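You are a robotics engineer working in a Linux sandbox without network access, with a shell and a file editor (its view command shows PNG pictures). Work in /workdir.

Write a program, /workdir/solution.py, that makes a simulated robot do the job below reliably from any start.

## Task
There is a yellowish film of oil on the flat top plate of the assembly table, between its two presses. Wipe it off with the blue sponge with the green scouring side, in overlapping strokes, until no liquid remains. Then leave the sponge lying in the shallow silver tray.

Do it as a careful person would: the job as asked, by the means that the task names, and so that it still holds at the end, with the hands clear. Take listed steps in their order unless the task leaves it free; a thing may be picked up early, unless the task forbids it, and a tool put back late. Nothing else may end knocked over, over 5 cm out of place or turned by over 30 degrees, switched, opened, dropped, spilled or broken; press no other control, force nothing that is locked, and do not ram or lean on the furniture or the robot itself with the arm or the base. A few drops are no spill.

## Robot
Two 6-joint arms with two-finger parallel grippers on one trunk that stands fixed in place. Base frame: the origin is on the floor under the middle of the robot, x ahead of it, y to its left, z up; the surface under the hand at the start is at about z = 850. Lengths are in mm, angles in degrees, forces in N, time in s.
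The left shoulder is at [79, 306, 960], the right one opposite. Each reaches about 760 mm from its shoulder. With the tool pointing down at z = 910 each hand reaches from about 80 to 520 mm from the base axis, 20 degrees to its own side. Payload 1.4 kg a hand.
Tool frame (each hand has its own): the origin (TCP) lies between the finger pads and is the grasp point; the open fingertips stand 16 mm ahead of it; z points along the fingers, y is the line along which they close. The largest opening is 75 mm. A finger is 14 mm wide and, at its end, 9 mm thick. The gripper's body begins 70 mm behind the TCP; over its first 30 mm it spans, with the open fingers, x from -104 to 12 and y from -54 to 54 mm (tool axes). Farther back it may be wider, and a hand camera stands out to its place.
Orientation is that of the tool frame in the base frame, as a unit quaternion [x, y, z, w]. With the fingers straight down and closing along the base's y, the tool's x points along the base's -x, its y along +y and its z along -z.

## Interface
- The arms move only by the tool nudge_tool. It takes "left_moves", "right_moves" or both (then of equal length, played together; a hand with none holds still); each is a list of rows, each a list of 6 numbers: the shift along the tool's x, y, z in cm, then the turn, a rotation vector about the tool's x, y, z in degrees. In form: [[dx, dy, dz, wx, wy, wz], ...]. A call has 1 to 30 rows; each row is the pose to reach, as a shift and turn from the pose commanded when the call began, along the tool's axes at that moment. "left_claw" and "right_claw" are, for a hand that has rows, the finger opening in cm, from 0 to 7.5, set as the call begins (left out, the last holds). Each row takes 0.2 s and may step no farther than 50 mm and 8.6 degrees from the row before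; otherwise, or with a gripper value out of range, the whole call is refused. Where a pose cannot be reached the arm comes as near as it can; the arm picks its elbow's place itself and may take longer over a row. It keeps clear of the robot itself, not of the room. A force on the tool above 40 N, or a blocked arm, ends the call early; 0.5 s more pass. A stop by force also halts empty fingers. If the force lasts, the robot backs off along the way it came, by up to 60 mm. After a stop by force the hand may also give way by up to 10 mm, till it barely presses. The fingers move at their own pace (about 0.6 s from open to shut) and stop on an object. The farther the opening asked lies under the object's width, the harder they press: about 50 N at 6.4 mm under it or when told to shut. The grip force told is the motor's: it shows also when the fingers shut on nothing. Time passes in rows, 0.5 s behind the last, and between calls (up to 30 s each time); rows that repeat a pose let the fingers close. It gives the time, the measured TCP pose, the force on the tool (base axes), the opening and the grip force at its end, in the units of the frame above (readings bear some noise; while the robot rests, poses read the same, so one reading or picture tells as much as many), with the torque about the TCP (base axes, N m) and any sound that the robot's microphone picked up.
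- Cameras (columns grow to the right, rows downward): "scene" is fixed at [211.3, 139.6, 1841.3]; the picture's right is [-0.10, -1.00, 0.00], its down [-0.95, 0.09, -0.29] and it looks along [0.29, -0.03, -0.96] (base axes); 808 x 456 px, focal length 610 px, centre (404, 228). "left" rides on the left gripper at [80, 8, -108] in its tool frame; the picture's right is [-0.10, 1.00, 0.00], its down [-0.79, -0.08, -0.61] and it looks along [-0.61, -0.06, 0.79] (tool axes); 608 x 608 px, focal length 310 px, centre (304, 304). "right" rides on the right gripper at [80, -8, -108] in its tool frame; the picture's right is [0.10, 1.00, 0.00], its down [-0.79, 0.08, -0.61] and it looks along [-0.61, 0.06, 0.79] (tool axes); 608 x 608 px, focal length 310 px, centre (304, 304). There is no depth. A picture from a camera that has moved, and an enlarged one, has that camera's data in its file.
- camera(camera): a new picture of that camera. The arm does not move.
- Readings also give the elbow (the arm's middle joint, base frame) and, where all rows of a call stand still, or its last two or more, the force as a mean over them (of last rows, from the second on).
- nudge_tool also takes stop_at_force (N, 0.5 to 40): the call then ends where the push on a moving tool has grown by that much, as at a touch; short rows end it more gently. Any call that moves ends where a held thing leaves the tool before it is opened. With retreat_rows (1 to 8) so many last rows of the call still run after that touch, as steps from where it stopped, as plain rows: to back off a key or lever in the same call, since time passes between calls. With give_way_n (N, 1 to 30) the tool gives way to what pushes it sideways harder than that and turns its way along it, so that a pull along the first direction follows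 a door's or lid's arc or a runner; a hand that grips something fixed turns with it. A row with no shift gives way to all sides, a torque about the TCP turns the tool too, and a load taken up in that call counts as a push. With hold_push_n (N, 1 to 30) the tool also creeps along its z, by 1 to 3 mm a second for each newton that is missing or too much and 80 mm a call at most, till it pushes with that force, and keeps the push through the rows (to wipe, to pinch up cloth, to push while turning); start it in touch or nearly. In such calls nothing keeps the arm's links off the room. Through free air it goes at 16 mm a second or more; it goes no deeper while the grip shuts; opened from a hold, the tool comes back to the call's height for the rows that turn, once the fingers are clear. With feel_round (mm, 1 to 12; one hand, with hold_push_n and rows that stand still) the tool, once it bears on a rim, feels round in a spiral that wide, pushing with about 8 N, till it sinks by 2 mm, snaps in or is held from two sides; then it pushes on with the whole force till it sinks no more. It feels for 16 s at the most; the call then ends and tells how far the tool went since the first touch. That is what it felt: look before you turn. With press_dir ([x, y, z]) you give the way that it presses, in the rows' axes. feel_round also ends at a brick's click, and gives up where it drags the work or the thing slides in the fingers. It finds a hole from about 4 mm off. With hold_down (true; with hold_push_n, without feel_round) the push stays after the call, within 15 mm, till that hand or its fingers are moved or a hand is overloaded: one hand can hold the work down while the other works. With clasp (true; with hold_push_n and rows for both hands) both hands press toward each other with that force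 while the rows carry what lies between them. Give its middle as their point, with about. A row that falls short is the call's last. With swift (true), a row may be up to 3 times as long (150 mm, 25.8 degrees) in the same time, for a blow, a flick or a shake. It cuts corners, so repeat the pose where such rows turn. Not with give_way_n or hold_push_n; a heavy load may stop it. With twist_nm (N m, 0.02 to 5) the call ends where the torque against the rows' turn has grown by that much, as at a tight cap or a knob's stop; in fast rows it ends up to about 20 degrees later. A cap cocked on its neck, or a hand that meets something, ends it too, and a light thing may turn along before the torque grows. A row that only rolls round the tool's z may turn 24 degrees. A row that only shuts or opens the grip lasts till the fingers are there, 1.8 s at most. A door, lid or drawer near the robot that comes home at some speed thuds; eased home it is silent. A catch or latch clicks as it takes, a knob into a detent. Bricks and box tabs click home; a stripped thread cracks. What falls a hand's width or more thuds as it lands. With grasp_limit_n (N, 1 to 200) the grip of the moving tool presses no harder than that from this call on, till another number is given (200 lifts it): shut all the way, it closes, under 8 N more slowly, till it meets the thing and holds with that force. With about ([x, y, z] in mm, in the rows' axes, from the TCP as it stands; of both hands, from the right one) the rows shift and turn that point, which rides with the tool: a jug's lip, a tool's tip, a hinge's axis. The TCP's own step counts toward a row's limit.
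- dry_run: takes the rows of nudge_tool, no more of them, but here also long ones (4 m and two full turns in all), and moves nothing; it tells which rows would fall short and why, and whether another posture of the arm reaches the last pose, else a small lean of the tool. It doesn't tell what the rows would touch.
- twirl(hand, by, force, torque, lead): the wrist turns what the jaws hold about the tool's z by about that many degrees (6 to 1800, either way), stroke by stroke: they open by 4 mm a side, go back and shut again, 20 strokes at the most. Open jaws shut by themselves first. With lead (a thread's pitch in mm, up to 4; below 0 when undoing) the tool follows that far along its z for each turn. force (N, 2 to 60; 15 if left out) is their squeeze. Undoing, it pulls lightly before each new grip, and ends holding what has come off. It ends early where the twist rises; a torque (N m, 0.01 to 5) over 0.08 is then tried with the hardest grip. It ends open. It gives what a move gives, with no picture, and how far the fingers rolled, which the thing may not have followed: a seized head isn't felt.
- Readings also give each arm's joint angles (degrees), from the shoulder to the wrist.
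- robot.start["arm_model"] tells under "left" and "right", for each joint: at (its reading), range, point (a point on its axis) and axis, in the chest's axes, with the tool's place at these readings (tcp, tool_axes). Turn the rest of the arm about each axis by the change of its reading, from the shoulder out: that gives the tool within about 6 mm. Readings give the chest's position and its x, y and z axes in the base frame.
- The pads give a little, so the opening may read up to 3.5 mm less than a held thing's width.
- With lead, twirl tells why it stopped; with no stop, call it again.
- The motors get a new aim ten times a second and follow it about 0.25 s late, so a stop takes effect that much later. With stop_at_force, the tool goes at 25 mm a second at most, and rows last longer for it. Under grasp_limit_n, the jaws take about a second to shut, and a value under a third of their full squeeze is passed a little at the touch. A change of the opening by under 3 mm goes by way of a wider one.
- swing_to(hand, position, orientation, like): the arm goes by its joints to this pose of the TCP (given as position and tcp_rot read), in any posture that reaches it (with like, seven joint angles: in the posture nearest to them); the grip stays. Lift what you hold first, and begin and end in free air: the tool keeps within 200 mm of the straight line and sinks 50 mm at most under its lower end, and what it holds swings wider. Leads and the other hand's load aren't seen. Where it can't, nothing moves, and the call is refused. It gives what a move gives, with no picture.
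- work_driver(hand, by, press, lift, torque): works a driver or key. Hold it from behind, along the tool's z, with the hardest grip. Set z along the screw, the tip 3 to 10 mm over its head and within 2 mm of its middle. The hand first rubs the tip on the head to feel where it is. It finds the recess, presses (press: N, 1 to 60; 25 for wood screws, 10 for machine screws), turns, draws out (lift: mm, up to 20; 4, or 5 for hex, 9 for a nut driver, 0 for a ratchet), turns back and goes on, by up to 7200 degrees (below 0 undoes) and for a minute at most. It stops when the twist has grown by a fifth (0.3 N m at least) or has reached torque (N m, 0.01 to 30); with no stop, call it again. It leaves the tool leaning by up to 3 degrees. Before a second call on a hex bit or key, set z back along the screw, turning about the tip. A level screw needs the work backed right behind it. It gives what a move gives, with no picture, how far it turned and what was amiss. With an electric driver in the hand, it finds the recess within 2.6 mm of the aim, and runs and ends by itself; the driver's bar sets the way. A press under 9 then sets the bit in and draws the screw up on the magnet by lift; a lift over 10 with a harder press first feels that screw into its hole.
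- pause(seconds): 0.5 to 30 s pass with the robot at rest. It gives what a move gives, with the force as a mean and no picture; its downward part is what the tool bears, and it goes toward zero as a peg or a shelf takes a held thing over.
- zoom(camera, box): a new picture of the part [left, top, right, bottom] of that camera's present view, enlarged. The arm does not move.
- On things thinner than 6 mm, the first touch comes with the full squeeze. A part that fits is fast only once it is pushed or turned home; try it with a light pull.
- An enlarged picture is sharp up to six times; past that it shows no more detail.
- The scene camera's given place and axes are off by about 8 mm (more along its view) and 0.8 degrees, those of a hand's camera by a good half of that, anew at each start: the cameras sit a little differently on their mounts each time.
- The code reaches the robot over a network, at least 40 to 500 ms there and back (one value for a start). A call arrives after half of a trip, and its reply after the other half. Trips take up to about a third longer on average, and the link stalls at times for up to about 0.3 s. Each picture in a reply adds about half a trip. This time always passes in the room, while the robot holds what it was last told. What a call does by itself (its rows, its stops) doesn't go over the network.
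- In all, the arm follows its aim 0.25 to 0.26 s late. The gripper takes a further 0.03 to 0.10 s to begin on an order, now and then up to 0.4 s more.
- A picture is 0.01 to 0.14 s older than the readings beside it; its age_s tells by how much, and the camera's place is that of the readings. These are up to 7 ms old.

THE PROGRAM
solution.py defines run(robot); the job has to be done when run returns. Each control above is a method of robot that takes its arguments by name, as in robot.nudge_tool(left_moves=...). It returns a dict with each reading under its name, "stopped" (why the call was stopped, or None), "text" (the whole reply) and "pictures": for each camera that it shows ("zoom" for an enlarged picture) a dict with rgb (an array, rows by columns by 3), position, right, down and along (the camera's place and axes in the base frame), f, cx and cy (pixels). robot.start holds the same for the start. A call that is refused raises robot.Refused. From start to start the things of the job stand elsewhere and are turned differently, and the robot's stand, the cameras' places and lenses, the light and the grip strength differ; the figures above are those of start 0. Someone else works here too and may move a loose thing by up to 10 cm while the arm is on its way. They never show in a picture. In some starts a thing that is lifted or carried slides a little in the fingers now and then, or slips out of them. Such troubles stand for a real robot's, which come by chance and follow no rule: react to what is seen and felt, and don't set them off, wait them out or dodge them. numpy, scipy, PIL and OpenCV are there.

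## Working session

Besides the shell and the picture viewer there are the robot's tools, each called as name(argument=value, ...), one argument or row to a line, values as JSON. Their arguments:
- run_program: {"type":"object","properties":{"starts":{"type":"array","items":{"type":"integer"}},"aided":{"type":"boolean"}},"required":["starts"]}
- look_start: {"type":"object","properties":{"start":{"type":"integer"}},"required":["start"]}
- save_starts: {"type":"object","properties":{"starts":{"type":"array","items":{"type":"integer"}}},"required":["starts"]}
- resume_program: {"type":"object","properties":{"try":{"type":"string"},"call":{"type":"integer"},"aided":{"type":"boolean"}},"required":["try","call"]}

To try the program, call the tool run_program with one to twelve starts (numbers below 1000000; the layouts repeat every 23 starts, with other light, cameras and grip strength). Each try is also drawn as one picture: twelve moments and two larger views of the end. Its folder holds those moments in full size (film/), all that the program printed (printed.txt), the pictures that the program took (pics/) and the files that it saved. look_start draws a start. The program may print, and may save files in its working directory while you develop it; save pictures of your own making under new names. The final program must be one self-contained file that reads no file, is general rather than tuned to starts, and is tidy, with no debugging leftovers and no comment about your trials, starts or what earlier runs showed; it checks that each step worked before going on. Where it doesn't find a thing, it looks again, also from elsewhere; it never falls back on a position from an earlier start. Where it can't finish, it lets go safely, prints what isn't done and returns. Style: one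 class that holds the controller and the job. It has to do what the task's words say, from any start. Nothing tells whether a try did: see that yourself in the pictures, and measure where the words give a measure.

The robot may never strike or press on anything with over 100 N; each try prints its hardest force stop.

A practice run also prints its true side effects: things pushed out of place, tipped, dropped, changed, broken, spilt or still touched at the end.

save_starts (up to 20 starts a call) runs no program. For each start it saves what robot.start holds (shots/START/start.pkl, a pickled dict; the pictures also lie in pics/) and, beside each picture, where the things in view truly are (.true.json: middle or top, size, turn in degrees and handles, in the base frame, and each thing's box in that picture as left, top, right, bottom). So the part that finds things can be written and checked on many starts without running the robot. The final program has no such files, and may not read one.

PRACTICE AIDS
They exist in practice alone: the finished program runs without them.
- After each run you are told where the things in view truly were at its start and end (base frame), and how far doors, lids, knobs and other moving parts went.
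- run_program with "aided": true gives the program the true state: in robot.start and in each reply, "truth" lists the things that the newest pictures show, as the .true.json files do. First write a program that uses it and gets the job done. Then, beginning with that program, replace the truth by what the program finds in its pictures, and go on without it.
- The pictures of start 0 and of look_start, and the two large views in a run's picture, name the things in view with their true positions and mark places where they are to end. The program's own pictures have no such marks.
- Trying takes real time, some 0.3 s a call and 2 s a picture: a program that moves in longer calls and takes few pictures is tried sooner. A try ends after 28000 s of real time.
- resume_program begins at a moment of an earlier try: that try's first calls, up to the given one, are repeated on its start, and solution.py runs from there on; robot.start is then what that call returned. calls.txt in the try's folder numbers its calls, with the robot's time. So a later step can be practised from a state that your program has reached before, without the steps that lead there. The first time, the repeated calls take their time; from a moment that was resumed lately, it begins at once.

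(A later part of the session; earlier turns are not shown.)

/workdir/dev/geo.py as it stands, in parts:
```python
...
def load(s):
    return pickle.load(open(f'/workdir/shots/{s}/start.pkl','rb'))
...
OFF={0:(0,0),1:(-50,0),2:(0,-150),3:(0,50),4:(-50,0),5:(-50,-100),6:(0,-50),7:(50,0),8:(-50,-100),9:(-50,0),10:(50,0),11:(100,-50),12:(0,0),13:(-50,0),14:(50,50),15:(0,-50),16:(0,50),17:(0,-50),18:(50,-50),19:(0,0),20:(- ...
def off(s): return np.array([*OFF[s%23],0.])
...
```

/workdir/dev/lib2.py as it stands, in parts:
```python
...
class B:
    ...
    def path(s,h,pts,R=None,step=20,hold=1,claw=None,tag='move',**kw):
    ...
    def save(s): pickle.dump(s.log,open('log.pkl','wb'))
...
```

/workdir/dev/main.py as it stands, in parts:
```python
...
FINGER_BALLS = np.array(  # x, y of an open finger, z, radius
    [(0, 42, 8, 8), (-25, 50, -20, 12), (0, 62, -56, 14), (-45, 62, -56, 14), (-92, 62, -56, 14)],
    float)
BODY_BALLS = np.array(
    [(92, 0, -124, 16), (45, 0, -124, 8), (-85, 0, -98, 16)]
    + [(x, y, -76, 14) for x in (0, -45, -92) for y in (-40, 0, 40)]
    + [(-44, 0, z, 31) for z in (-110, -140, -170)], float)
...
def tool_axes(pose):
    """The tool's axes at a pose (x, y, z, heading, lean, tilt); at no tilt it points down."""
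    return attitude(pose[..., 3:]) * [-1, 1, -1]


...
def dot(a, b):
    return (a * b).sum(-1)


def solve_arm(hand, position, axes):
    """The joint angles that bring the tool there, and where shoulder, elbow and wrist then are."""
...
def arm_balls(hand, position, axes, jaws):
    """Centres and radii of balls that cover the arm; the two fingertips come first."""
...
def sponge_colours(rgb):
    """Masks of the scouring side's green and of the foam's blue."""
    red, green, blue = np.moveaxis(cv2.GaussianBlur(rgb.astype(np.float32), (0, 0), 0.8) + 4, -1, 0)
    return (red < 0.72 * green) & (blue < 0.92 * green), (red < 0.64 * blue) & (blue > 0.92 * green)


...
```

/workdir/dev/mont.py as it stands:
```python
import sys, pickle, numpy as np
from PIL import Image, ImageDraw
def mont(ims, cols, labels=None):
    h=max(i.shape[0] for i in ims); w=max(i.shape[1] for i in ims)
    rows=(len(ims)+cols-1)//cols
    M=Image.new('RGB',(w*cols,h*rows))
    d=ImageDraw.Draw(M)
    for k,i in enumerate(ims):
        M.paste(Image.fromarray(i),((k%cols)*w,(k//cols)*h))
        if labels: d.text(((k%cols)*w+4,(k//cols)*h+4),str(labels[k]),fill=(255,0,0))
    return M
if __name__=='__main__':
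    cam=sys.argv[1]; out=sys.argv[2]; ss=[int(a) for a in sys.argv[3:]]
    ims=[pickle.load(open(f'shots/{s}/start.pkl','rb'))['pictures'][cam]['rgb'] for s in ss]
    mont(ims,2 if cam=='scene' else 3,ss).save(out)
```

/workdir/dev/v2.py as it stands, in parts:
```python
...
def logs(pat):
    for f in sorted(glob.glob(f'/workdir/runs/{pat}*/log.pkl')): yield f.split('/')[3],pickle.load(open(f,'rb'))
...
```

```bash
cd /workdir/dev; cat > sc.py <<'EOF'
import pickle,re,collections; from main import *
np.set_printoptions(precision=0,suppress=True,linewidth=190)
D=pickle.load(open('/workdir/runs/014_start0/probe.pkl','rb'))
print(collections.Counter(re.sub(r'[\d.]+','#',t)[:160] for p,t in D).most_common(12))
P=np.array([p for p,t in D]); bad=np.array(["meet" in t for p,t in D])
C,R=arm_balls('right',P[:,:3],tool_axes(P),75)
q,(sh,el,wr,hub,mo)=solve_arm('right',P[:,:3],tool_axes(P))
def seg(X,a,b):
    d=b-a; t=np.clip(dot(X-a[:,None],d[:,None])/dot(d,d)[:,None],0,1); return np.linalg.norm(X-a[:,None]-t[...,None]*d[:,None],axis=-1)
n=2*len(FINGER_BALLS)+len(BODY_BALLS)
du=seg(C[:,:n],sh,el)-R[:n]
base=np.tile([60,-300,900.],(len(P),1)); db=seg(C[:,:n],base,base+[0,0,60])-R[:n]
for i in np.argsort(du.min(1)):
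    if bad[i] or du[i].min()<60: print(P[i],int(bad[i]),'upper %.0f (%d) base %.0f (%d) cam'%(du[i].min(),du[i].argmin(),db[i].min(),db[i].argmin()),C[i,10],q[i],re.findall(r'short by ([\d.]+)',D[i][1]))
EOF
python sc.py | head -150
```

```text
[('every row is in reach', 838), ("right hand would fall short: row # (row #: the arm would meet the robot's body; short by # mm and # degrees; no clear posture reaches the last pose from here; i", 39), ("right hand would fall short: row # (row #: the arm would meet the robot's body; short by # mm and # degrees; no clear posture reaches the last pose from here)", 17), ("right hand would fall short: row # (row #: the arm would meet the robot's body; short by # mm and # degrees; another posture of the arm reaches the last pose)", 6)]
[ 127. -305.  888.    0.    0.    4.] 1 upper -4 (10) base 40 (10) cam [  26. -305. 1004.] [ -3. -42. 152.  66.  90.  -3.] ['102.0']
[ 135. -388.  923.  -35.  -20.   15.] 1 upper -2 (10) base 38 (10) cam [  54. -292. 1013.] [-20. -40. 145.  65. 113.  10.] ['83.0']
[ 153. -265.  894.   40.  -10.    4.] 1 upper -1 (10) base 37 (10) cam [  64. -314. 1011.] [ 38. -33. 148.  62.  99.  -3.] ['66.0']
[ 147. -294.  902.   60.  -17.   13.] 1 upper 0 (15) base 20 (15) cam [  64. -381.  997.] [ 38. -61. 154.  69. 100. -26.] ['43.0']
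[ 132. -260.  923.   97.   -4.   13.] 1 upper 1 (4) base 12 (4) cam [ 140. -378. 1022.] [ 35. -51. 145.  76.  80. -61.] ['53.0']
[ 124. -233.  901.   35.    7.   35.] 1 upper 3 (11) base 17 (11) cam [   8. -322.  949.] [ 31. -78. 157.  67.  82.   1.] ['130.0']
[ 139. -358.  900.   18.  -14.   39.] 1 upper 7 (15) base 9 (4) cam [  -6. -395.  938.] [ -89.  -59.  156.   84.   49. -112.] ['142.0']
[ 202. -376.  899.  -24.   11.   38.] 1 upper 8 (10) base 6 (10) cam [  63. -321.  940.] [-47. -53. 157.  43.  68. -13.] ['92.0']
[ 167. -183.  899.   55.   -8.   18.] 1 upper 10 (10) base 26 (10) cam [  85. -279.  987.] [ 56. -33. 147.  48.  98.  -1.] ['42.0']
[ 174. -188.  904.   44.    2.   49.] 1 upper 11 (11) base -10 (10) cam [  64. -295.  916.] [ 40. -75. 163.  43.  85.  -1.] ['75.0']
[ 135. -358.  901.   81.   17.    4.] 1 upper 11 (6) base 29 (6) cam [ 154. -461. 1014.] [-14. -25. 144.  78.  88. -95.] ['39.0']
[ 181. -145.  920.   49.   -1.   42.] 1 upper 12 (10) base 30 (10) cam [  81. -259.  950.] [ 55. -51. 154.  34.  95.   4.] ['49.0']
[ 155. -344.  884.   85.    1.   -1.] 1 upper 14 (6) base 25 (6) cam [ 150. -433. 1010.] [  2. -38. 152.  68.  91. -83.] ['35.0']
[ 149. -247.  906.   33.    3.   -6.] 1 upper 17 (10) base 67 (10) cam [  87. -297. 1038.] [ 29. -20. 139.  67.  88.  -5.] ['33.0']
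[ 179. -185.  953.   44.    3.   33.] 1 upper 19 (10) base 35 (10) cam [  76. -287. 1007.] [ 40. -48. 142.  53.  85.  -1.] ['40.0']
[ 194. -356.  899.   -9.    4.   49.] 1 upper 20 (11) base 22 (10) cam [  42. -333.  911.] [-53. -71. 162.  51.  56. -31.] ['99.0']
[ 152. -238.  959.   99.  -14.   29.] 1 upper 21 (4) base 32 (4) cam [ 159. -379. 1022.] [ 14. -56. 140.  79.  63. -85.] ['32.0']
[ 152. -286.  950.   12.    2.    8.] 1 upper 22 (10) base 86 (10) cam [  48. -312. 1060.] [  7. -39. 136.  75.  88.  -5.] ['31.0']
[ 169. -422.  889.  -40.  -16.   43.] 1 upper 22 (11) base 3 (10) cam [  57. -319.  915.] [-26. -65. 165.  39. 111.  -1.] ['117.0']
[ 211. -252.  880.   15.    6.    8.] 1 upper 23 (10) base 44 (10) cam [ 110. -292.  990.] [ 12. -19. 143.  49.  83.  -3.] ['19.0']
[ 155. -438.  925.  -38.  -11.   36.] 1 upper 24 (10) base 29 (10) cam [  44. -341.  971.] [-49. -55. 152.  46.  92. -16.] ['120.0']
[ 143. -260.  975.   27.   -6.   36.] 1 upper 24 (10) base 66 (10) cam [   9. -322. 1020.] [ 55. -66. 139.  76. 111.  20.] ['101.0']
[ 143. -293.  914.   59.  -11.   -8.] 1 upper 25 (4) base 43 (4) cam [  84. -343. 1047.] [ 41. -32. 145.  72. 103. -17.] ['22.0']
[ 184. -283.  924.   -4.   -5.   39.] 1 upper 25 (10) base 24 (10) cam [  35. -269.  961.] [ 33. -64. 152.  61. 116.  29.] ['86.0']
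[ 122. -260.  913.   25.   18.   18.] 1 upper 26 (14) base 42 (14) cam [  20. -339.  998.] [ -9. -50. 149.  75.  65. -30.] ['111.0']
[ 188. -322.  924.   99.   -5.    7.] 1 upper 27 (6) base 45 (6) cam [ 194. -429. 1035.] [  -1.  -40.  142.   73.   82. -100.] ['13.0']
[ 190. -329.  957.   -2.   -4.   22.] 1 upper 29 (10) base 63 (10) cam [  58. -319. 1037.] [ -9. -45. 138.  65.  91.  -8.] ['45.0']
[ 177. -263.  945.  -34.   15.   28.] 1 upper 29 (5) base 45 (5) cam [  52. -201. 1010.] [ 19. -60. 145.  66. 103.  53.] ['16.0']
[ 222. -362.  897.  -32.  -15.   43.] 1 upper 30 (10) base 28 (10) cam [  96. -276.  924.] [  7. -47. 158.  39. 126.  23.] ['51.0']
[ 129. -444.  903.   67.    8.  -10.] 1 upper 30 (8) base 49 (8) cam [ 119. -516. 1040.] [ -37.  -25.  144.   66.  101. -104.] ['9.0']
[ 206. -159.  909.   38.  -15.   34.] 1 upper 31 (10) base 51 (10) cam [  83. -237.  959.] [ 62. -33. 148.  37. 115.  13.] ['21.0']
[ 144. -291.  936.   62.   -6.   -9.] 1 upper 31 (4) base 46 (0) cam [  98. -348. 1072.] [ 37. -31. 139.  78.  99. -24.] ['25.0']
[ 158. -381.  895.   22.  -18.   41.] 1 upper 32 (15) base 33 (4) cam [  14. -428.  928.] [ -81.  -54.  157.   70.   47. -107.] ['52.0']
[ 165. -221.  984.   45.   -5.   32.] 1 upper 32 (10) base 66 (10) cam [  60. -320. 1040.] [ 41. -54. 136.  66.  92.  -5.] ['27.0']
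[ 181. -365.  877.  -42.  -17.   29.] 1 upper 34 (10) base 37 (10) cam [  90. -256.  939.] [ -1. -37. 155.  49. 121.  34.] ['48.0']
[ 143. -207.  879.   93.  -18.   -0.] 1 upper 34 (10) base 46 (10) cam [ 110. -300.  997.] [ 78. -29. 151.  53. 108. -16.] ['64.0']
[ 157. -199.  963.   32.    4.   30.] 1 upper 34 (10) base 56 (10) cam [  39. -277. 1025.] [ 46. -51. 139.  62.  94.  14.] ['52.0']
[ 135. -353.  887.   19.   18.   -4.] 1 upper 34 (4) base 53 (4) cam [  69. -417. 1011.] [-30. -14. 142.  68.  82. -50.] ['28.0']
[ 135. -367.  875.   30.   -9.  -12.] 1 upper 34 (15) base 36 (4) cam [  67. -380. 1013.] [ -3. -26. 153.  59. 104. -31.] ['63.0']
[ 153. -268.  879.   48.   18.   23.] 1 upper 35 (15) base 50 (4) cam [  84. -384.  954.] [-10. -32. 152.  63.  61. -56.] ['11.0']
[ 124. -389.  947.    7.   -2.   14.] 1 upper 36 (4) base 50 (4) cam [   6. -400. 1046.] [-51. -42. 138.  75.  80. -57.] ['25.0']
[ 190. -290.  919.  -17.    6.    1.] 1 upper 36 (10) base 76 (10) cam [  97. -277. 1041.] [ -7. -23. 137.  64.  84.  10.] ['8.0']
[ 177. -410.  906.   90.   12.   -1.] 1 upper 37 (8) base 56 (8) cam [ 201. -500. 1029.] [ -23.  -19.  139.   71.   95. -112.] ['3.0']
[ 124. -422.  892.   43.    1.   10.] 0 upper 38 (6) base 58 (6) cam [  42. -500.  997.] [ -57.  -29.  145.   66.   80. -100.] []
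[ 151. -350.  944.   -3.   -7.   25.] 1 upper 38 (10) base 63 (15) cam [  15. -334. 1016.] [-24. -59. 144.  69.  88. -22.] ['103.0']
[ 140. -456.  915.   72.   11.   -9.] 0 upper 40 (8) base 60 (8) cam [ 142. -531. 1050.] [ -37.  -21.  139.   68.  102. -110.] []
[ 196. -363.  931.    0.   -4.   40.] 1 upper 41 (10) base 47 (10) cam [  45. -361.  967.] [-40. -60. 151.  54.  69. -34.] ['94.0']
[ 173. -314.  988.  -20.   -0.   51.] 1 upper 41 (10) base 46 (10) cam [  28. -260.  996.] [ 49. -65. 139.  83. 136.  59.] ['77.0']
[ 152. -361.  963.   34.    2.   20.] 1 upper 44 (4) base 61 (4) cam [  46. -434. 1048.] [-42. -38. 133.  82.  70. -75.] ['12.0']
[ 142. -348.  932.  -45.   -8.  -14.] 0 upper 44 (10) base 84 (1) cam [ 114. -292. 1073.] [-31. -14. 132.  77.  94.  16.] []
[ 149. -427.  952.  -37.   -4.   25.] 1 upper 44 (10) base 62 (10) cam [  43. -342. 1024.] [-54. -43. 139.  58.  86. -18.] ['87.0']
[ 199. -337.  909.  -33.    9.   -7.] 0 upper 44 (10) base 88 (10) cam [ 124. -312. 1042.] [-27. -11. 133.  64.  81.   5.] []
[ 190. -318.  873.   85.  -19.    7.] 1 upper 45 (18) base 43 (4) cam [ 145. -421.  979.] [  7. -56. 160.  56.  87. -79.] ['21.0']
[ 127. -384.  947.    1.   -2.    6.] 1 upper 46 (4) base 62 (4) cam [  23. -381. 1061.] [-39. -37. 136.  74.  88. -40.] ['9.0']
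[ 149. -394.  897.  -28.    4.   -8.] 0 upper 47 (10) base 85 (10) cam [  80. -367. 1032.] [-43. -10. 135.  64.  89. -15.] []
[ 266. -219.  901.   33.   -4.   38.] 0 upper 47 (10) base 63 (10) cam [ 139. -298.  942.] [ 20. -37. 153.  26.  85. -12.] []
[ 155. -350.  975.   -7.   -5.    7.] 0 upper 48 (10) base 94 (0) cam [  51. -327. 1087.] [-18. -35. 129.  78.  93. -11.] []
[ 203. -251.  914.  -39.   15.   46.] 0 upper 48 (5) base 57 (5) cam [  81. -159.  934.] [ 56. -47. 153.  64. 137.  97.] []
[ 191. -338.  896.   17.   -7.   20.] 1 upper 48 (10) base 53 (10) cam [  65. -365.  981.] [-12. -45. 151.  53.  86. -29.] ['35.0']
[ 163. -184.  907.   58.   -9.   -6.] 0 upper 48 (10) base 91 (10) cam [ 103. -240. 1038.] [ 58.  -8. 131.  63.  99.   1.] []
[ 162. -209.  874.  -42.    1.    6.] 1 upper 49 (5) base 59 (5) cam [  82. -140.  986.] [ 31. -29. 150.  56.  96.  73.] ['34.0']
[ 162. -405.  963.  -18.  -17.   36.] 1 upper 50 (10) base 58 (10) cam [  26. -347. 1006.] [-35. -62. 145.  57.  93. -24.] ['107.0']
[ 176. -375.  926.  -18.    6.    2.] 0 upper 50 (10) base 89 (10) cam [  80. -356. 1046.] [-35. -20. 133.  67.  84. -17.] []
[ 176. -215.  936.  -19.   -5.   41.] 0 upper 51 (5) base 65 (5) cam [  35. -163.  968.] [ 68. -31. 140.  74. 131.  86.] []
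[ 205. -210.  937.   60.  -14.   41.] 0 upper 51 (10) base 59 (10) cam [ 124. -337.  970.] [ 29. -60. 152.  46.  79. -32.] []
[ 157. -251.  958.   81.   -3.   -9.] 0 upper 51 (0) base 70 (0) cam [ 138. -320. 1095.] [ 50. -24. 131.  80.  97. -30.] []
[ 235. -179.  968.   23.    7.   40.] 0 upper 51 (10) base 66 (10) cam [  98. -241. 1002.] [ 33. -44. 141.  42.  92.  13.] []
[ 191. -274.  941.   54.   -5.   25.] 0 upper 53 (4) base 68 (4) cam [ 106. -381. 1013.] [  5. -47. 142.  65.  74. -47.] []
[ 161. -439.  945.   63.  -14.   -6.] 0 upper 53 (8) base 71 (8) cam [  97. -496. 1073.] [-36. -41. 142.  65.  93. -99.] []
[ 214. -275. 1027.    6.   16.   38.] 0 upper 55 (10) base 92 (10) cam [  67. -302. 1068.] [-16. -47. 127.  68.  65.  -9.] []
[ 170. -118.  899.   43.    5.   24.] 0 upper 55 (10) base 73 (10) cam [  76. -214.  976.] [ 57. -25. 143.  38.  91.  15.] []
[ 174. -217.  944.   67.  -10.   36.] 0 upper 55 (10) base 59 (10) cam [ 109. -349.  989.] [ 31. -61. 148.  58.  77. -36.] []
[ 250. -409.  969.  -30.   17.   37.] 0 upper 56 (10) base 72 (10) cam [ 115. -346. 1011.] [-46. -35. 137.  44.  67.  -4.] []
[ 144. -212. 1014.   35.  -19.   39.] 0 upper 58 (10) base 87 (10) cam [  14. -287. 1050.] [ 92. -43. 128.  86. 132.  47.] []
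[ 219. -345.  987.  -21.  -12.   24.] 0 upper 59 (10) base 95 (10) cam [ 100. -282. 1062.] [ -1. -34. 127.  67. 109.  14.] []
[ 177. -318. 1065.   -8.   -1.   54.] 0 upper 59 (10) base 95 (10) cam [  24. -297. 1064.] [-11. -67. 125.  69.  88.  -3.] []
[ 277. -330.  881.    2.    3.   21.] 0 upper 60 (10) base 79 (10) cam [ 147. -338.  963.] [-11. -17. 142.  35.  83. -11.] []
[ 136. -444.  898.  -12.  -18.   27.] 1 upper 62 (15) base 79 (4) cam [   5. -395.  964.] [-59. -53. 156.  46.  82. -49.] ['141.0']
[ 180. -133.  872.   87.  -19.   18.] 1 upper 65 (10) base 78 (10) cam [ 144. -258.  955.] [ 68. -25. 152.  29. 101. -24.] ['31.0']
[ 143. -144.  882.   23.    1.   52.] 1 upper 80 (13) base 91 (13) cam [   1. -204.  887.] [ 95. -42. 161.  39. 138.  63.] ['53.0']
[131. -45. 932.  -0.   3.  55.] 1 upper 160 (5) base 179 (5) cam [-23. -44. 928.] [ 99.   2. 122.  66. 144. 106.] ['6.0']
[137.  50. 886.  64. -19.  32.] 1 upper 193 (10) base 213 (10) cam [ 57. -71. 939.] [ 89.  11. 119.  26. 118.  13.] ['72.0']
[144.  -1. 879. -35. -16. -10.] 1 upper 202 (9) base 230 (9) cam [ 111.   70. 1012.] [ 60.  24. 104.  67.  78.  95.] ['12.0']
[134.  64. 878.  38.  12.  25.] 1 upper 233 (10) base 254 (10) cam [ 36. -31. 949.] [ 77.  10. 120.  23.  97.  41.] ['15.0']
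[137.  66. 882.  -8.   6.  42.] 1 upper 244 (9) base 291 (7) cam [-13.  84. 912.] [ 90.  24. 101.  56. 132. 102.] ['25.0']
[125.  69. 873.  20.   3.  20.] 1 upper 258 (24) base 295 (5) cam [  4.  21. 957.] [ 82.  19. 106.  42. 107.  61.] ['65.0']
```

```bash
cd /workdir; python dev/mont.py scene dev/a.png 2 5 20 11; python - <<'EOF'
import sys; sys.path.insert(0,'dev')
import geo,numpy as np
np.set_printoptions(precision=0,suppress=True)
for n in range(23):
    s=geo.load(n); o=geo.off(n)+[350,-40,0]
    print(n,geo.OFF[n],'L',np.array(s['left_position']),np.array(s['left_position'])-o,'R',np.array(s['right_position']),np.array(s['right_position'])-o)
EOF
```

```text
0 (0, 0) L [378. 406. 887.] [ 28. 446. 887.] R [ 486. -189.  881.] [ 136. -149.  881.]
1 (-50, 0) L [376. 408. 886.] [ 76. 448. 886.] R [ 485. -193.  880.] [ 185. -153.  880.]
2 (0, -150) L [396. 300. 887.] [ 46. 490. 887.] R [ 398. -303.  884.] [  48. -113.  884.]
3 (0, 50) L [294. 376. 885.] [-56. 366. 885.] R [ 294. -377.  885.] [ -56. -387.  885.]
4 (-50, 0) L [383. 412. 889.] [ 83. 452. 889.] R [ 483. -187.  882.] [ 183. -147.  882.]
5 (-50, -100) L [308. 303. 886.] [  8. 443. 886.] R [ 389. -224.  886.] [ 89. -84. 886.]
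6 (0, -50) L [378. 409. 886.] [ 28. 499. 886.] R [ 389. -223.  886.] [  39. -133.  886.]
7 (50, 0) L [306. 300. 885.] [-94. 340. 885.] R [ 307. -300.  884.] [ -93. -260.  884.]
8 (-50, -100) L [306. 302. 886.] [  6. 442. 886.] R [ 390. -223.  886.] [ 90. -83. 886.]
9 (-50, 0) L [329. 394. 974.] [ 29. 434. 974.] R [ 488. -188.  882.] [ 188. -148.  882.]
10 (50, 0) L [306. 300. 884.] [-94. 340. 884.] R [ 304. -300.  884.] [ -96. -260.  884.]
11 (100, -50) L [394. 299. 888.] [-56. 389. 888.] R [ 307. -298.  884.] [-143. -208.  884.]
12 (0, 0) L [378. 409. 886.] [ 28. 449. 886.] R [ 485. -192.  880.] [ 135. -152.  880.]
13 (-50, 0) L [316. 382. 982.] [ 16. 422. 982.] R [ 487. -189.  882.] [ 187. -149.  882.]
14 (50, 50) L [306. 302. 886.] [-94. 292. 886.] R [ 307. -300.  885.] [ -93. -310.  885.]
15 (0, -50) L [378. 408. 887.] [ 28. 498. 887.] R [ 389. -222.  885.] [  39. -132.  885.]
16 (0, 50) L [290. 375. 886.] [-60. 365. 886.] R [ 294. -378.  885.] [ -56. -388.  885.]
17 (0, -50) L [379. 409. 888.] [ 29. 499. 888.] R [ 390. -224.  886.] [  40. -134.  886.]
18 (50, -50) L [307. 300. 884.] [-93. 390. 884.] R [ 303. -300.  884.] [ -97. -210.  884.]
19 (0, 0) L [378. 408. 884.] [ 28. 448. 884.] R [ 484. -189.  880.] [ 134. -149.  880.]
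20 (-50, 100) L [ 235.  461. 1034.] [ -65.  401. 1034.] R [ 294. -377.  884.] [  -6. -437.  884.]
21 (0, -50) L [375. 408. 889.] [ 25. 498. 889.] R [ 390. -224.  886.] [  40. -134.  886.]
22 (50, 50) L [307. 299. 885.] [-93. 289. 885.] R [ 307. -302.  885.] [ -93. -312.  885.]
```

View /workdir/dev/a.png

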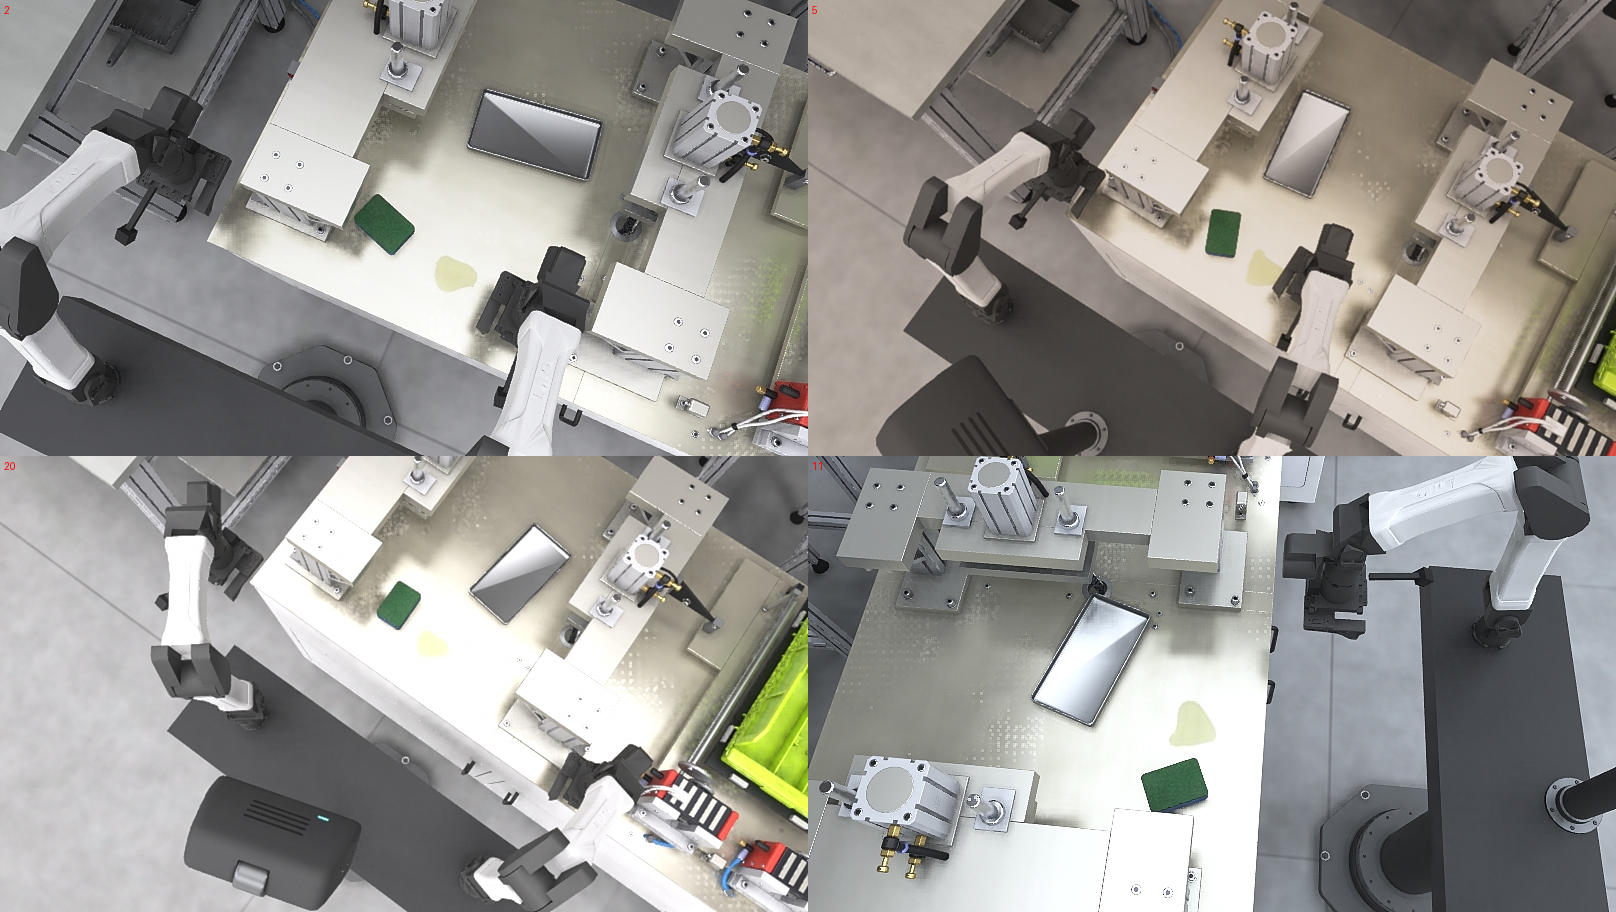

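```bash
cd /workdir/dev; python - <<'EOF'
import geo
s=geo.load(0)
for j in s['arm_model']['right']['joints'] if 'joints' in s['arm_model']['right'] else s['arm_model']['right']: print(j)
EOF
cat > v3.py <<'EOF'
import sys; from v2 import *
ims=[];lab=[]
for pat in sys.argv[2:]:
  for name,log in logs(pat):
    for tag,c,st,p,t in log:
        if tag in sys.argv[1].split(','):
            im=p['rgb'].copy(); g,b=sponge_colours(im)
            for m,col in((g,(255,0,0)),(b,(255,255,0))):
                cv2.drawContours(im,cv2.findContours(m.astype(np.uint8),cv2.RETR_LIST,cv2.CHAIN_APPROX_NONE)[0],-1,col,1)
            ims.append(cv2.resize(im,None,fx=.8,fy=.8,interpolation=cv2.INTER_AREA)); lab.append('%s %s %.0f'%(name,tag,st['time']))
mont(ims[:12],4,lab).save('a.png')
EOF
python v3.py sight,check_grip 013_start10; cp a.png b.png; python v3.py sight,check_grip 013_start14; head -40 ../runs/013_start10/printed.txt | cut -c1-220
```

```text
at
range
point
axis
slides
tcp
tool_axes
  0.0 locate_table   [395.  -49.8  -0.2] 22
  7.2  follow r err [-0.9  0.4  2.9 -0.1 -0.1  0.2] press  F [0.2, -0.1, -1.1] true [543.  105.  866.  134.5 882. ]
  7.2 let_go r 
  9.6   follow r err [-5.6  1.2  0.1  0.1 -0.4 -0.4] press  F [1.7, -0.4, 0.9] true [543.  105.  866.  134.5 882. ]
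  9.6  travel r want [ 235. -370.  935.  -20.    0.    0.] err [-5.6  1.2  0.1  0.1 -0.4 -0.4] room 91
 10.4 park r 
 12.8  follow l err [-0.7  0.6  2.3 -0.1 -0.1  0. ] press  F [0.4, -1.1, -2.2] true [543.  105.  866.  134.5 882. ]
 12.8 let_go l 
 14.9   follow l err [-3.9 -0.2 -0.2 -0.1 -0.2 -0.4] press  F [2.7, 0.6, 1.3] true [543.  105.  866.  134.5 882. ]
 14.9  travel l want [235. 370. 935.  20.   0.   0.] err [-3.9 -0.2 -0.2 -0.1 -0.2 -0.4] room 92
 15.7 park l 
 15.7 locate_tray   [ 695.  -169.8   52. ] true [ 701. -157. -128.]
 15.7 locate_sponge   [543.   97.3  96. ] true [543.  105.  866.  134.5 882. ] margin -279.8 truemargin -279.0
 15.7 locate_oil   3680 mm2 (array([485. , -82.5]), array([545. ,  -6.5]))
 15.7 plan_place r [ 697.7 -142.3  882.7   28.1  -11.4   45.5] price 6.4
 15.7 plan_place l [ 637.3 -144.   889.9  -56.    22.    59. ] price 761.1
 31.7    follow r err [-1.5  1.   0.7  0.   0.   0.1] press  F [-7.1, -4.7, -0.9] true [543.  105.  866.  134.5 882. ]
 31.7   travel r want [526.1  47.1 936.   81.3   0.   44. ] err [-1.5  1.   0.7  0.   0.   0.1] room 50
 31.7   sight r shift [-43.3   1.7  18.7] twist [23.3  1.5 27.5] true [543.  105.  866.  134.5 882. ]
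 46.4     follow r err [ 2.3 -1.3  2.6  0.1  0.3 -0.1] press  F [-2.6, 1.8, -1.3] true [543.  105.  866.  134.5 882. ]
 46.4    travel r want [ 235. -370.  935.  -20.    0.    0.] err [ 2.3 -1.3  2.6  0.1  0.3 -0.1] room 91
 47.2   park r 
 47.2   locate_sponge   [553.  102.3  66. ] true [543.  105.  866.  134.5 882. ] margin -263.1 truemargin -279.0
Trying anew: the sponge has been moved.
 47.2 locate_tray   [ 695.  -169.8   52. ] true [ 701. -157. -128.]
 47.2 locate_sponge   [540.   92.3 133. ] true [543.  105.  866.  134.5 882. ] margin -277.1 truemargin -279.0
 47.2 plan_place r [ 698.3 -141.1  882.9   28.   -11.9   45.3] price 6.3
 47.2 plan_place l [ 630.5 -152.7  889.9  -20.   -22.    59. ] price 761.1
 66.5    follow r err [-0.1  0.8  0.9 -0.2 -0.5  0. ] press  F [-9.5, -3.7, -2.6] true [543.  105.  866.  134.5 882. ]
 66.5   travel r want [528.3  44.4 937.1  81.3   0.   44. ] err [-0.1  0.8  0.9 -0.2 -0.5  0. ] room 51
 66.5   sight r shift [ -7.  -28.8  18.6] twist [-2.2  2.2  0.4] true [543.  105.  866.  134.5 882. ]
 79.4     follow r err [ 0.9  0.5  0.9 -0.   0.4 -0.9] press  F [-1.1, 0.8, -1.0] true [543.  105.  866.  134.5 882. ]
 79.4    travel r want [ 235. -370.  935.  -20.    0.    0.] err [ 0.9  0.5  0.9 -0.   0.4 -0.9] room 90
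 80.2   park r 
 80.2   locate_sponge   [540.   92.3 134. ] true [543.  105.  866.  134.5 882. ] margin -276.9 truemargin -279.0
 80.2  register r 
 94.8   follow r err [-0.  -0.   4.7 -0.2 -0.3  0.3] press  F [-6.4, -3.4, -1.0] true [543.  105.  866.  134.5 882. ]
 95.8  travel r want [539.1  24.9 928.   79.9   0.   44. ] err [ 0.9  0.9  0.4 -0.1 -0.2  0.3] room 69
Trying anew: the right hand does not see the sponge where it lay.
 95.8 let_go r 
```

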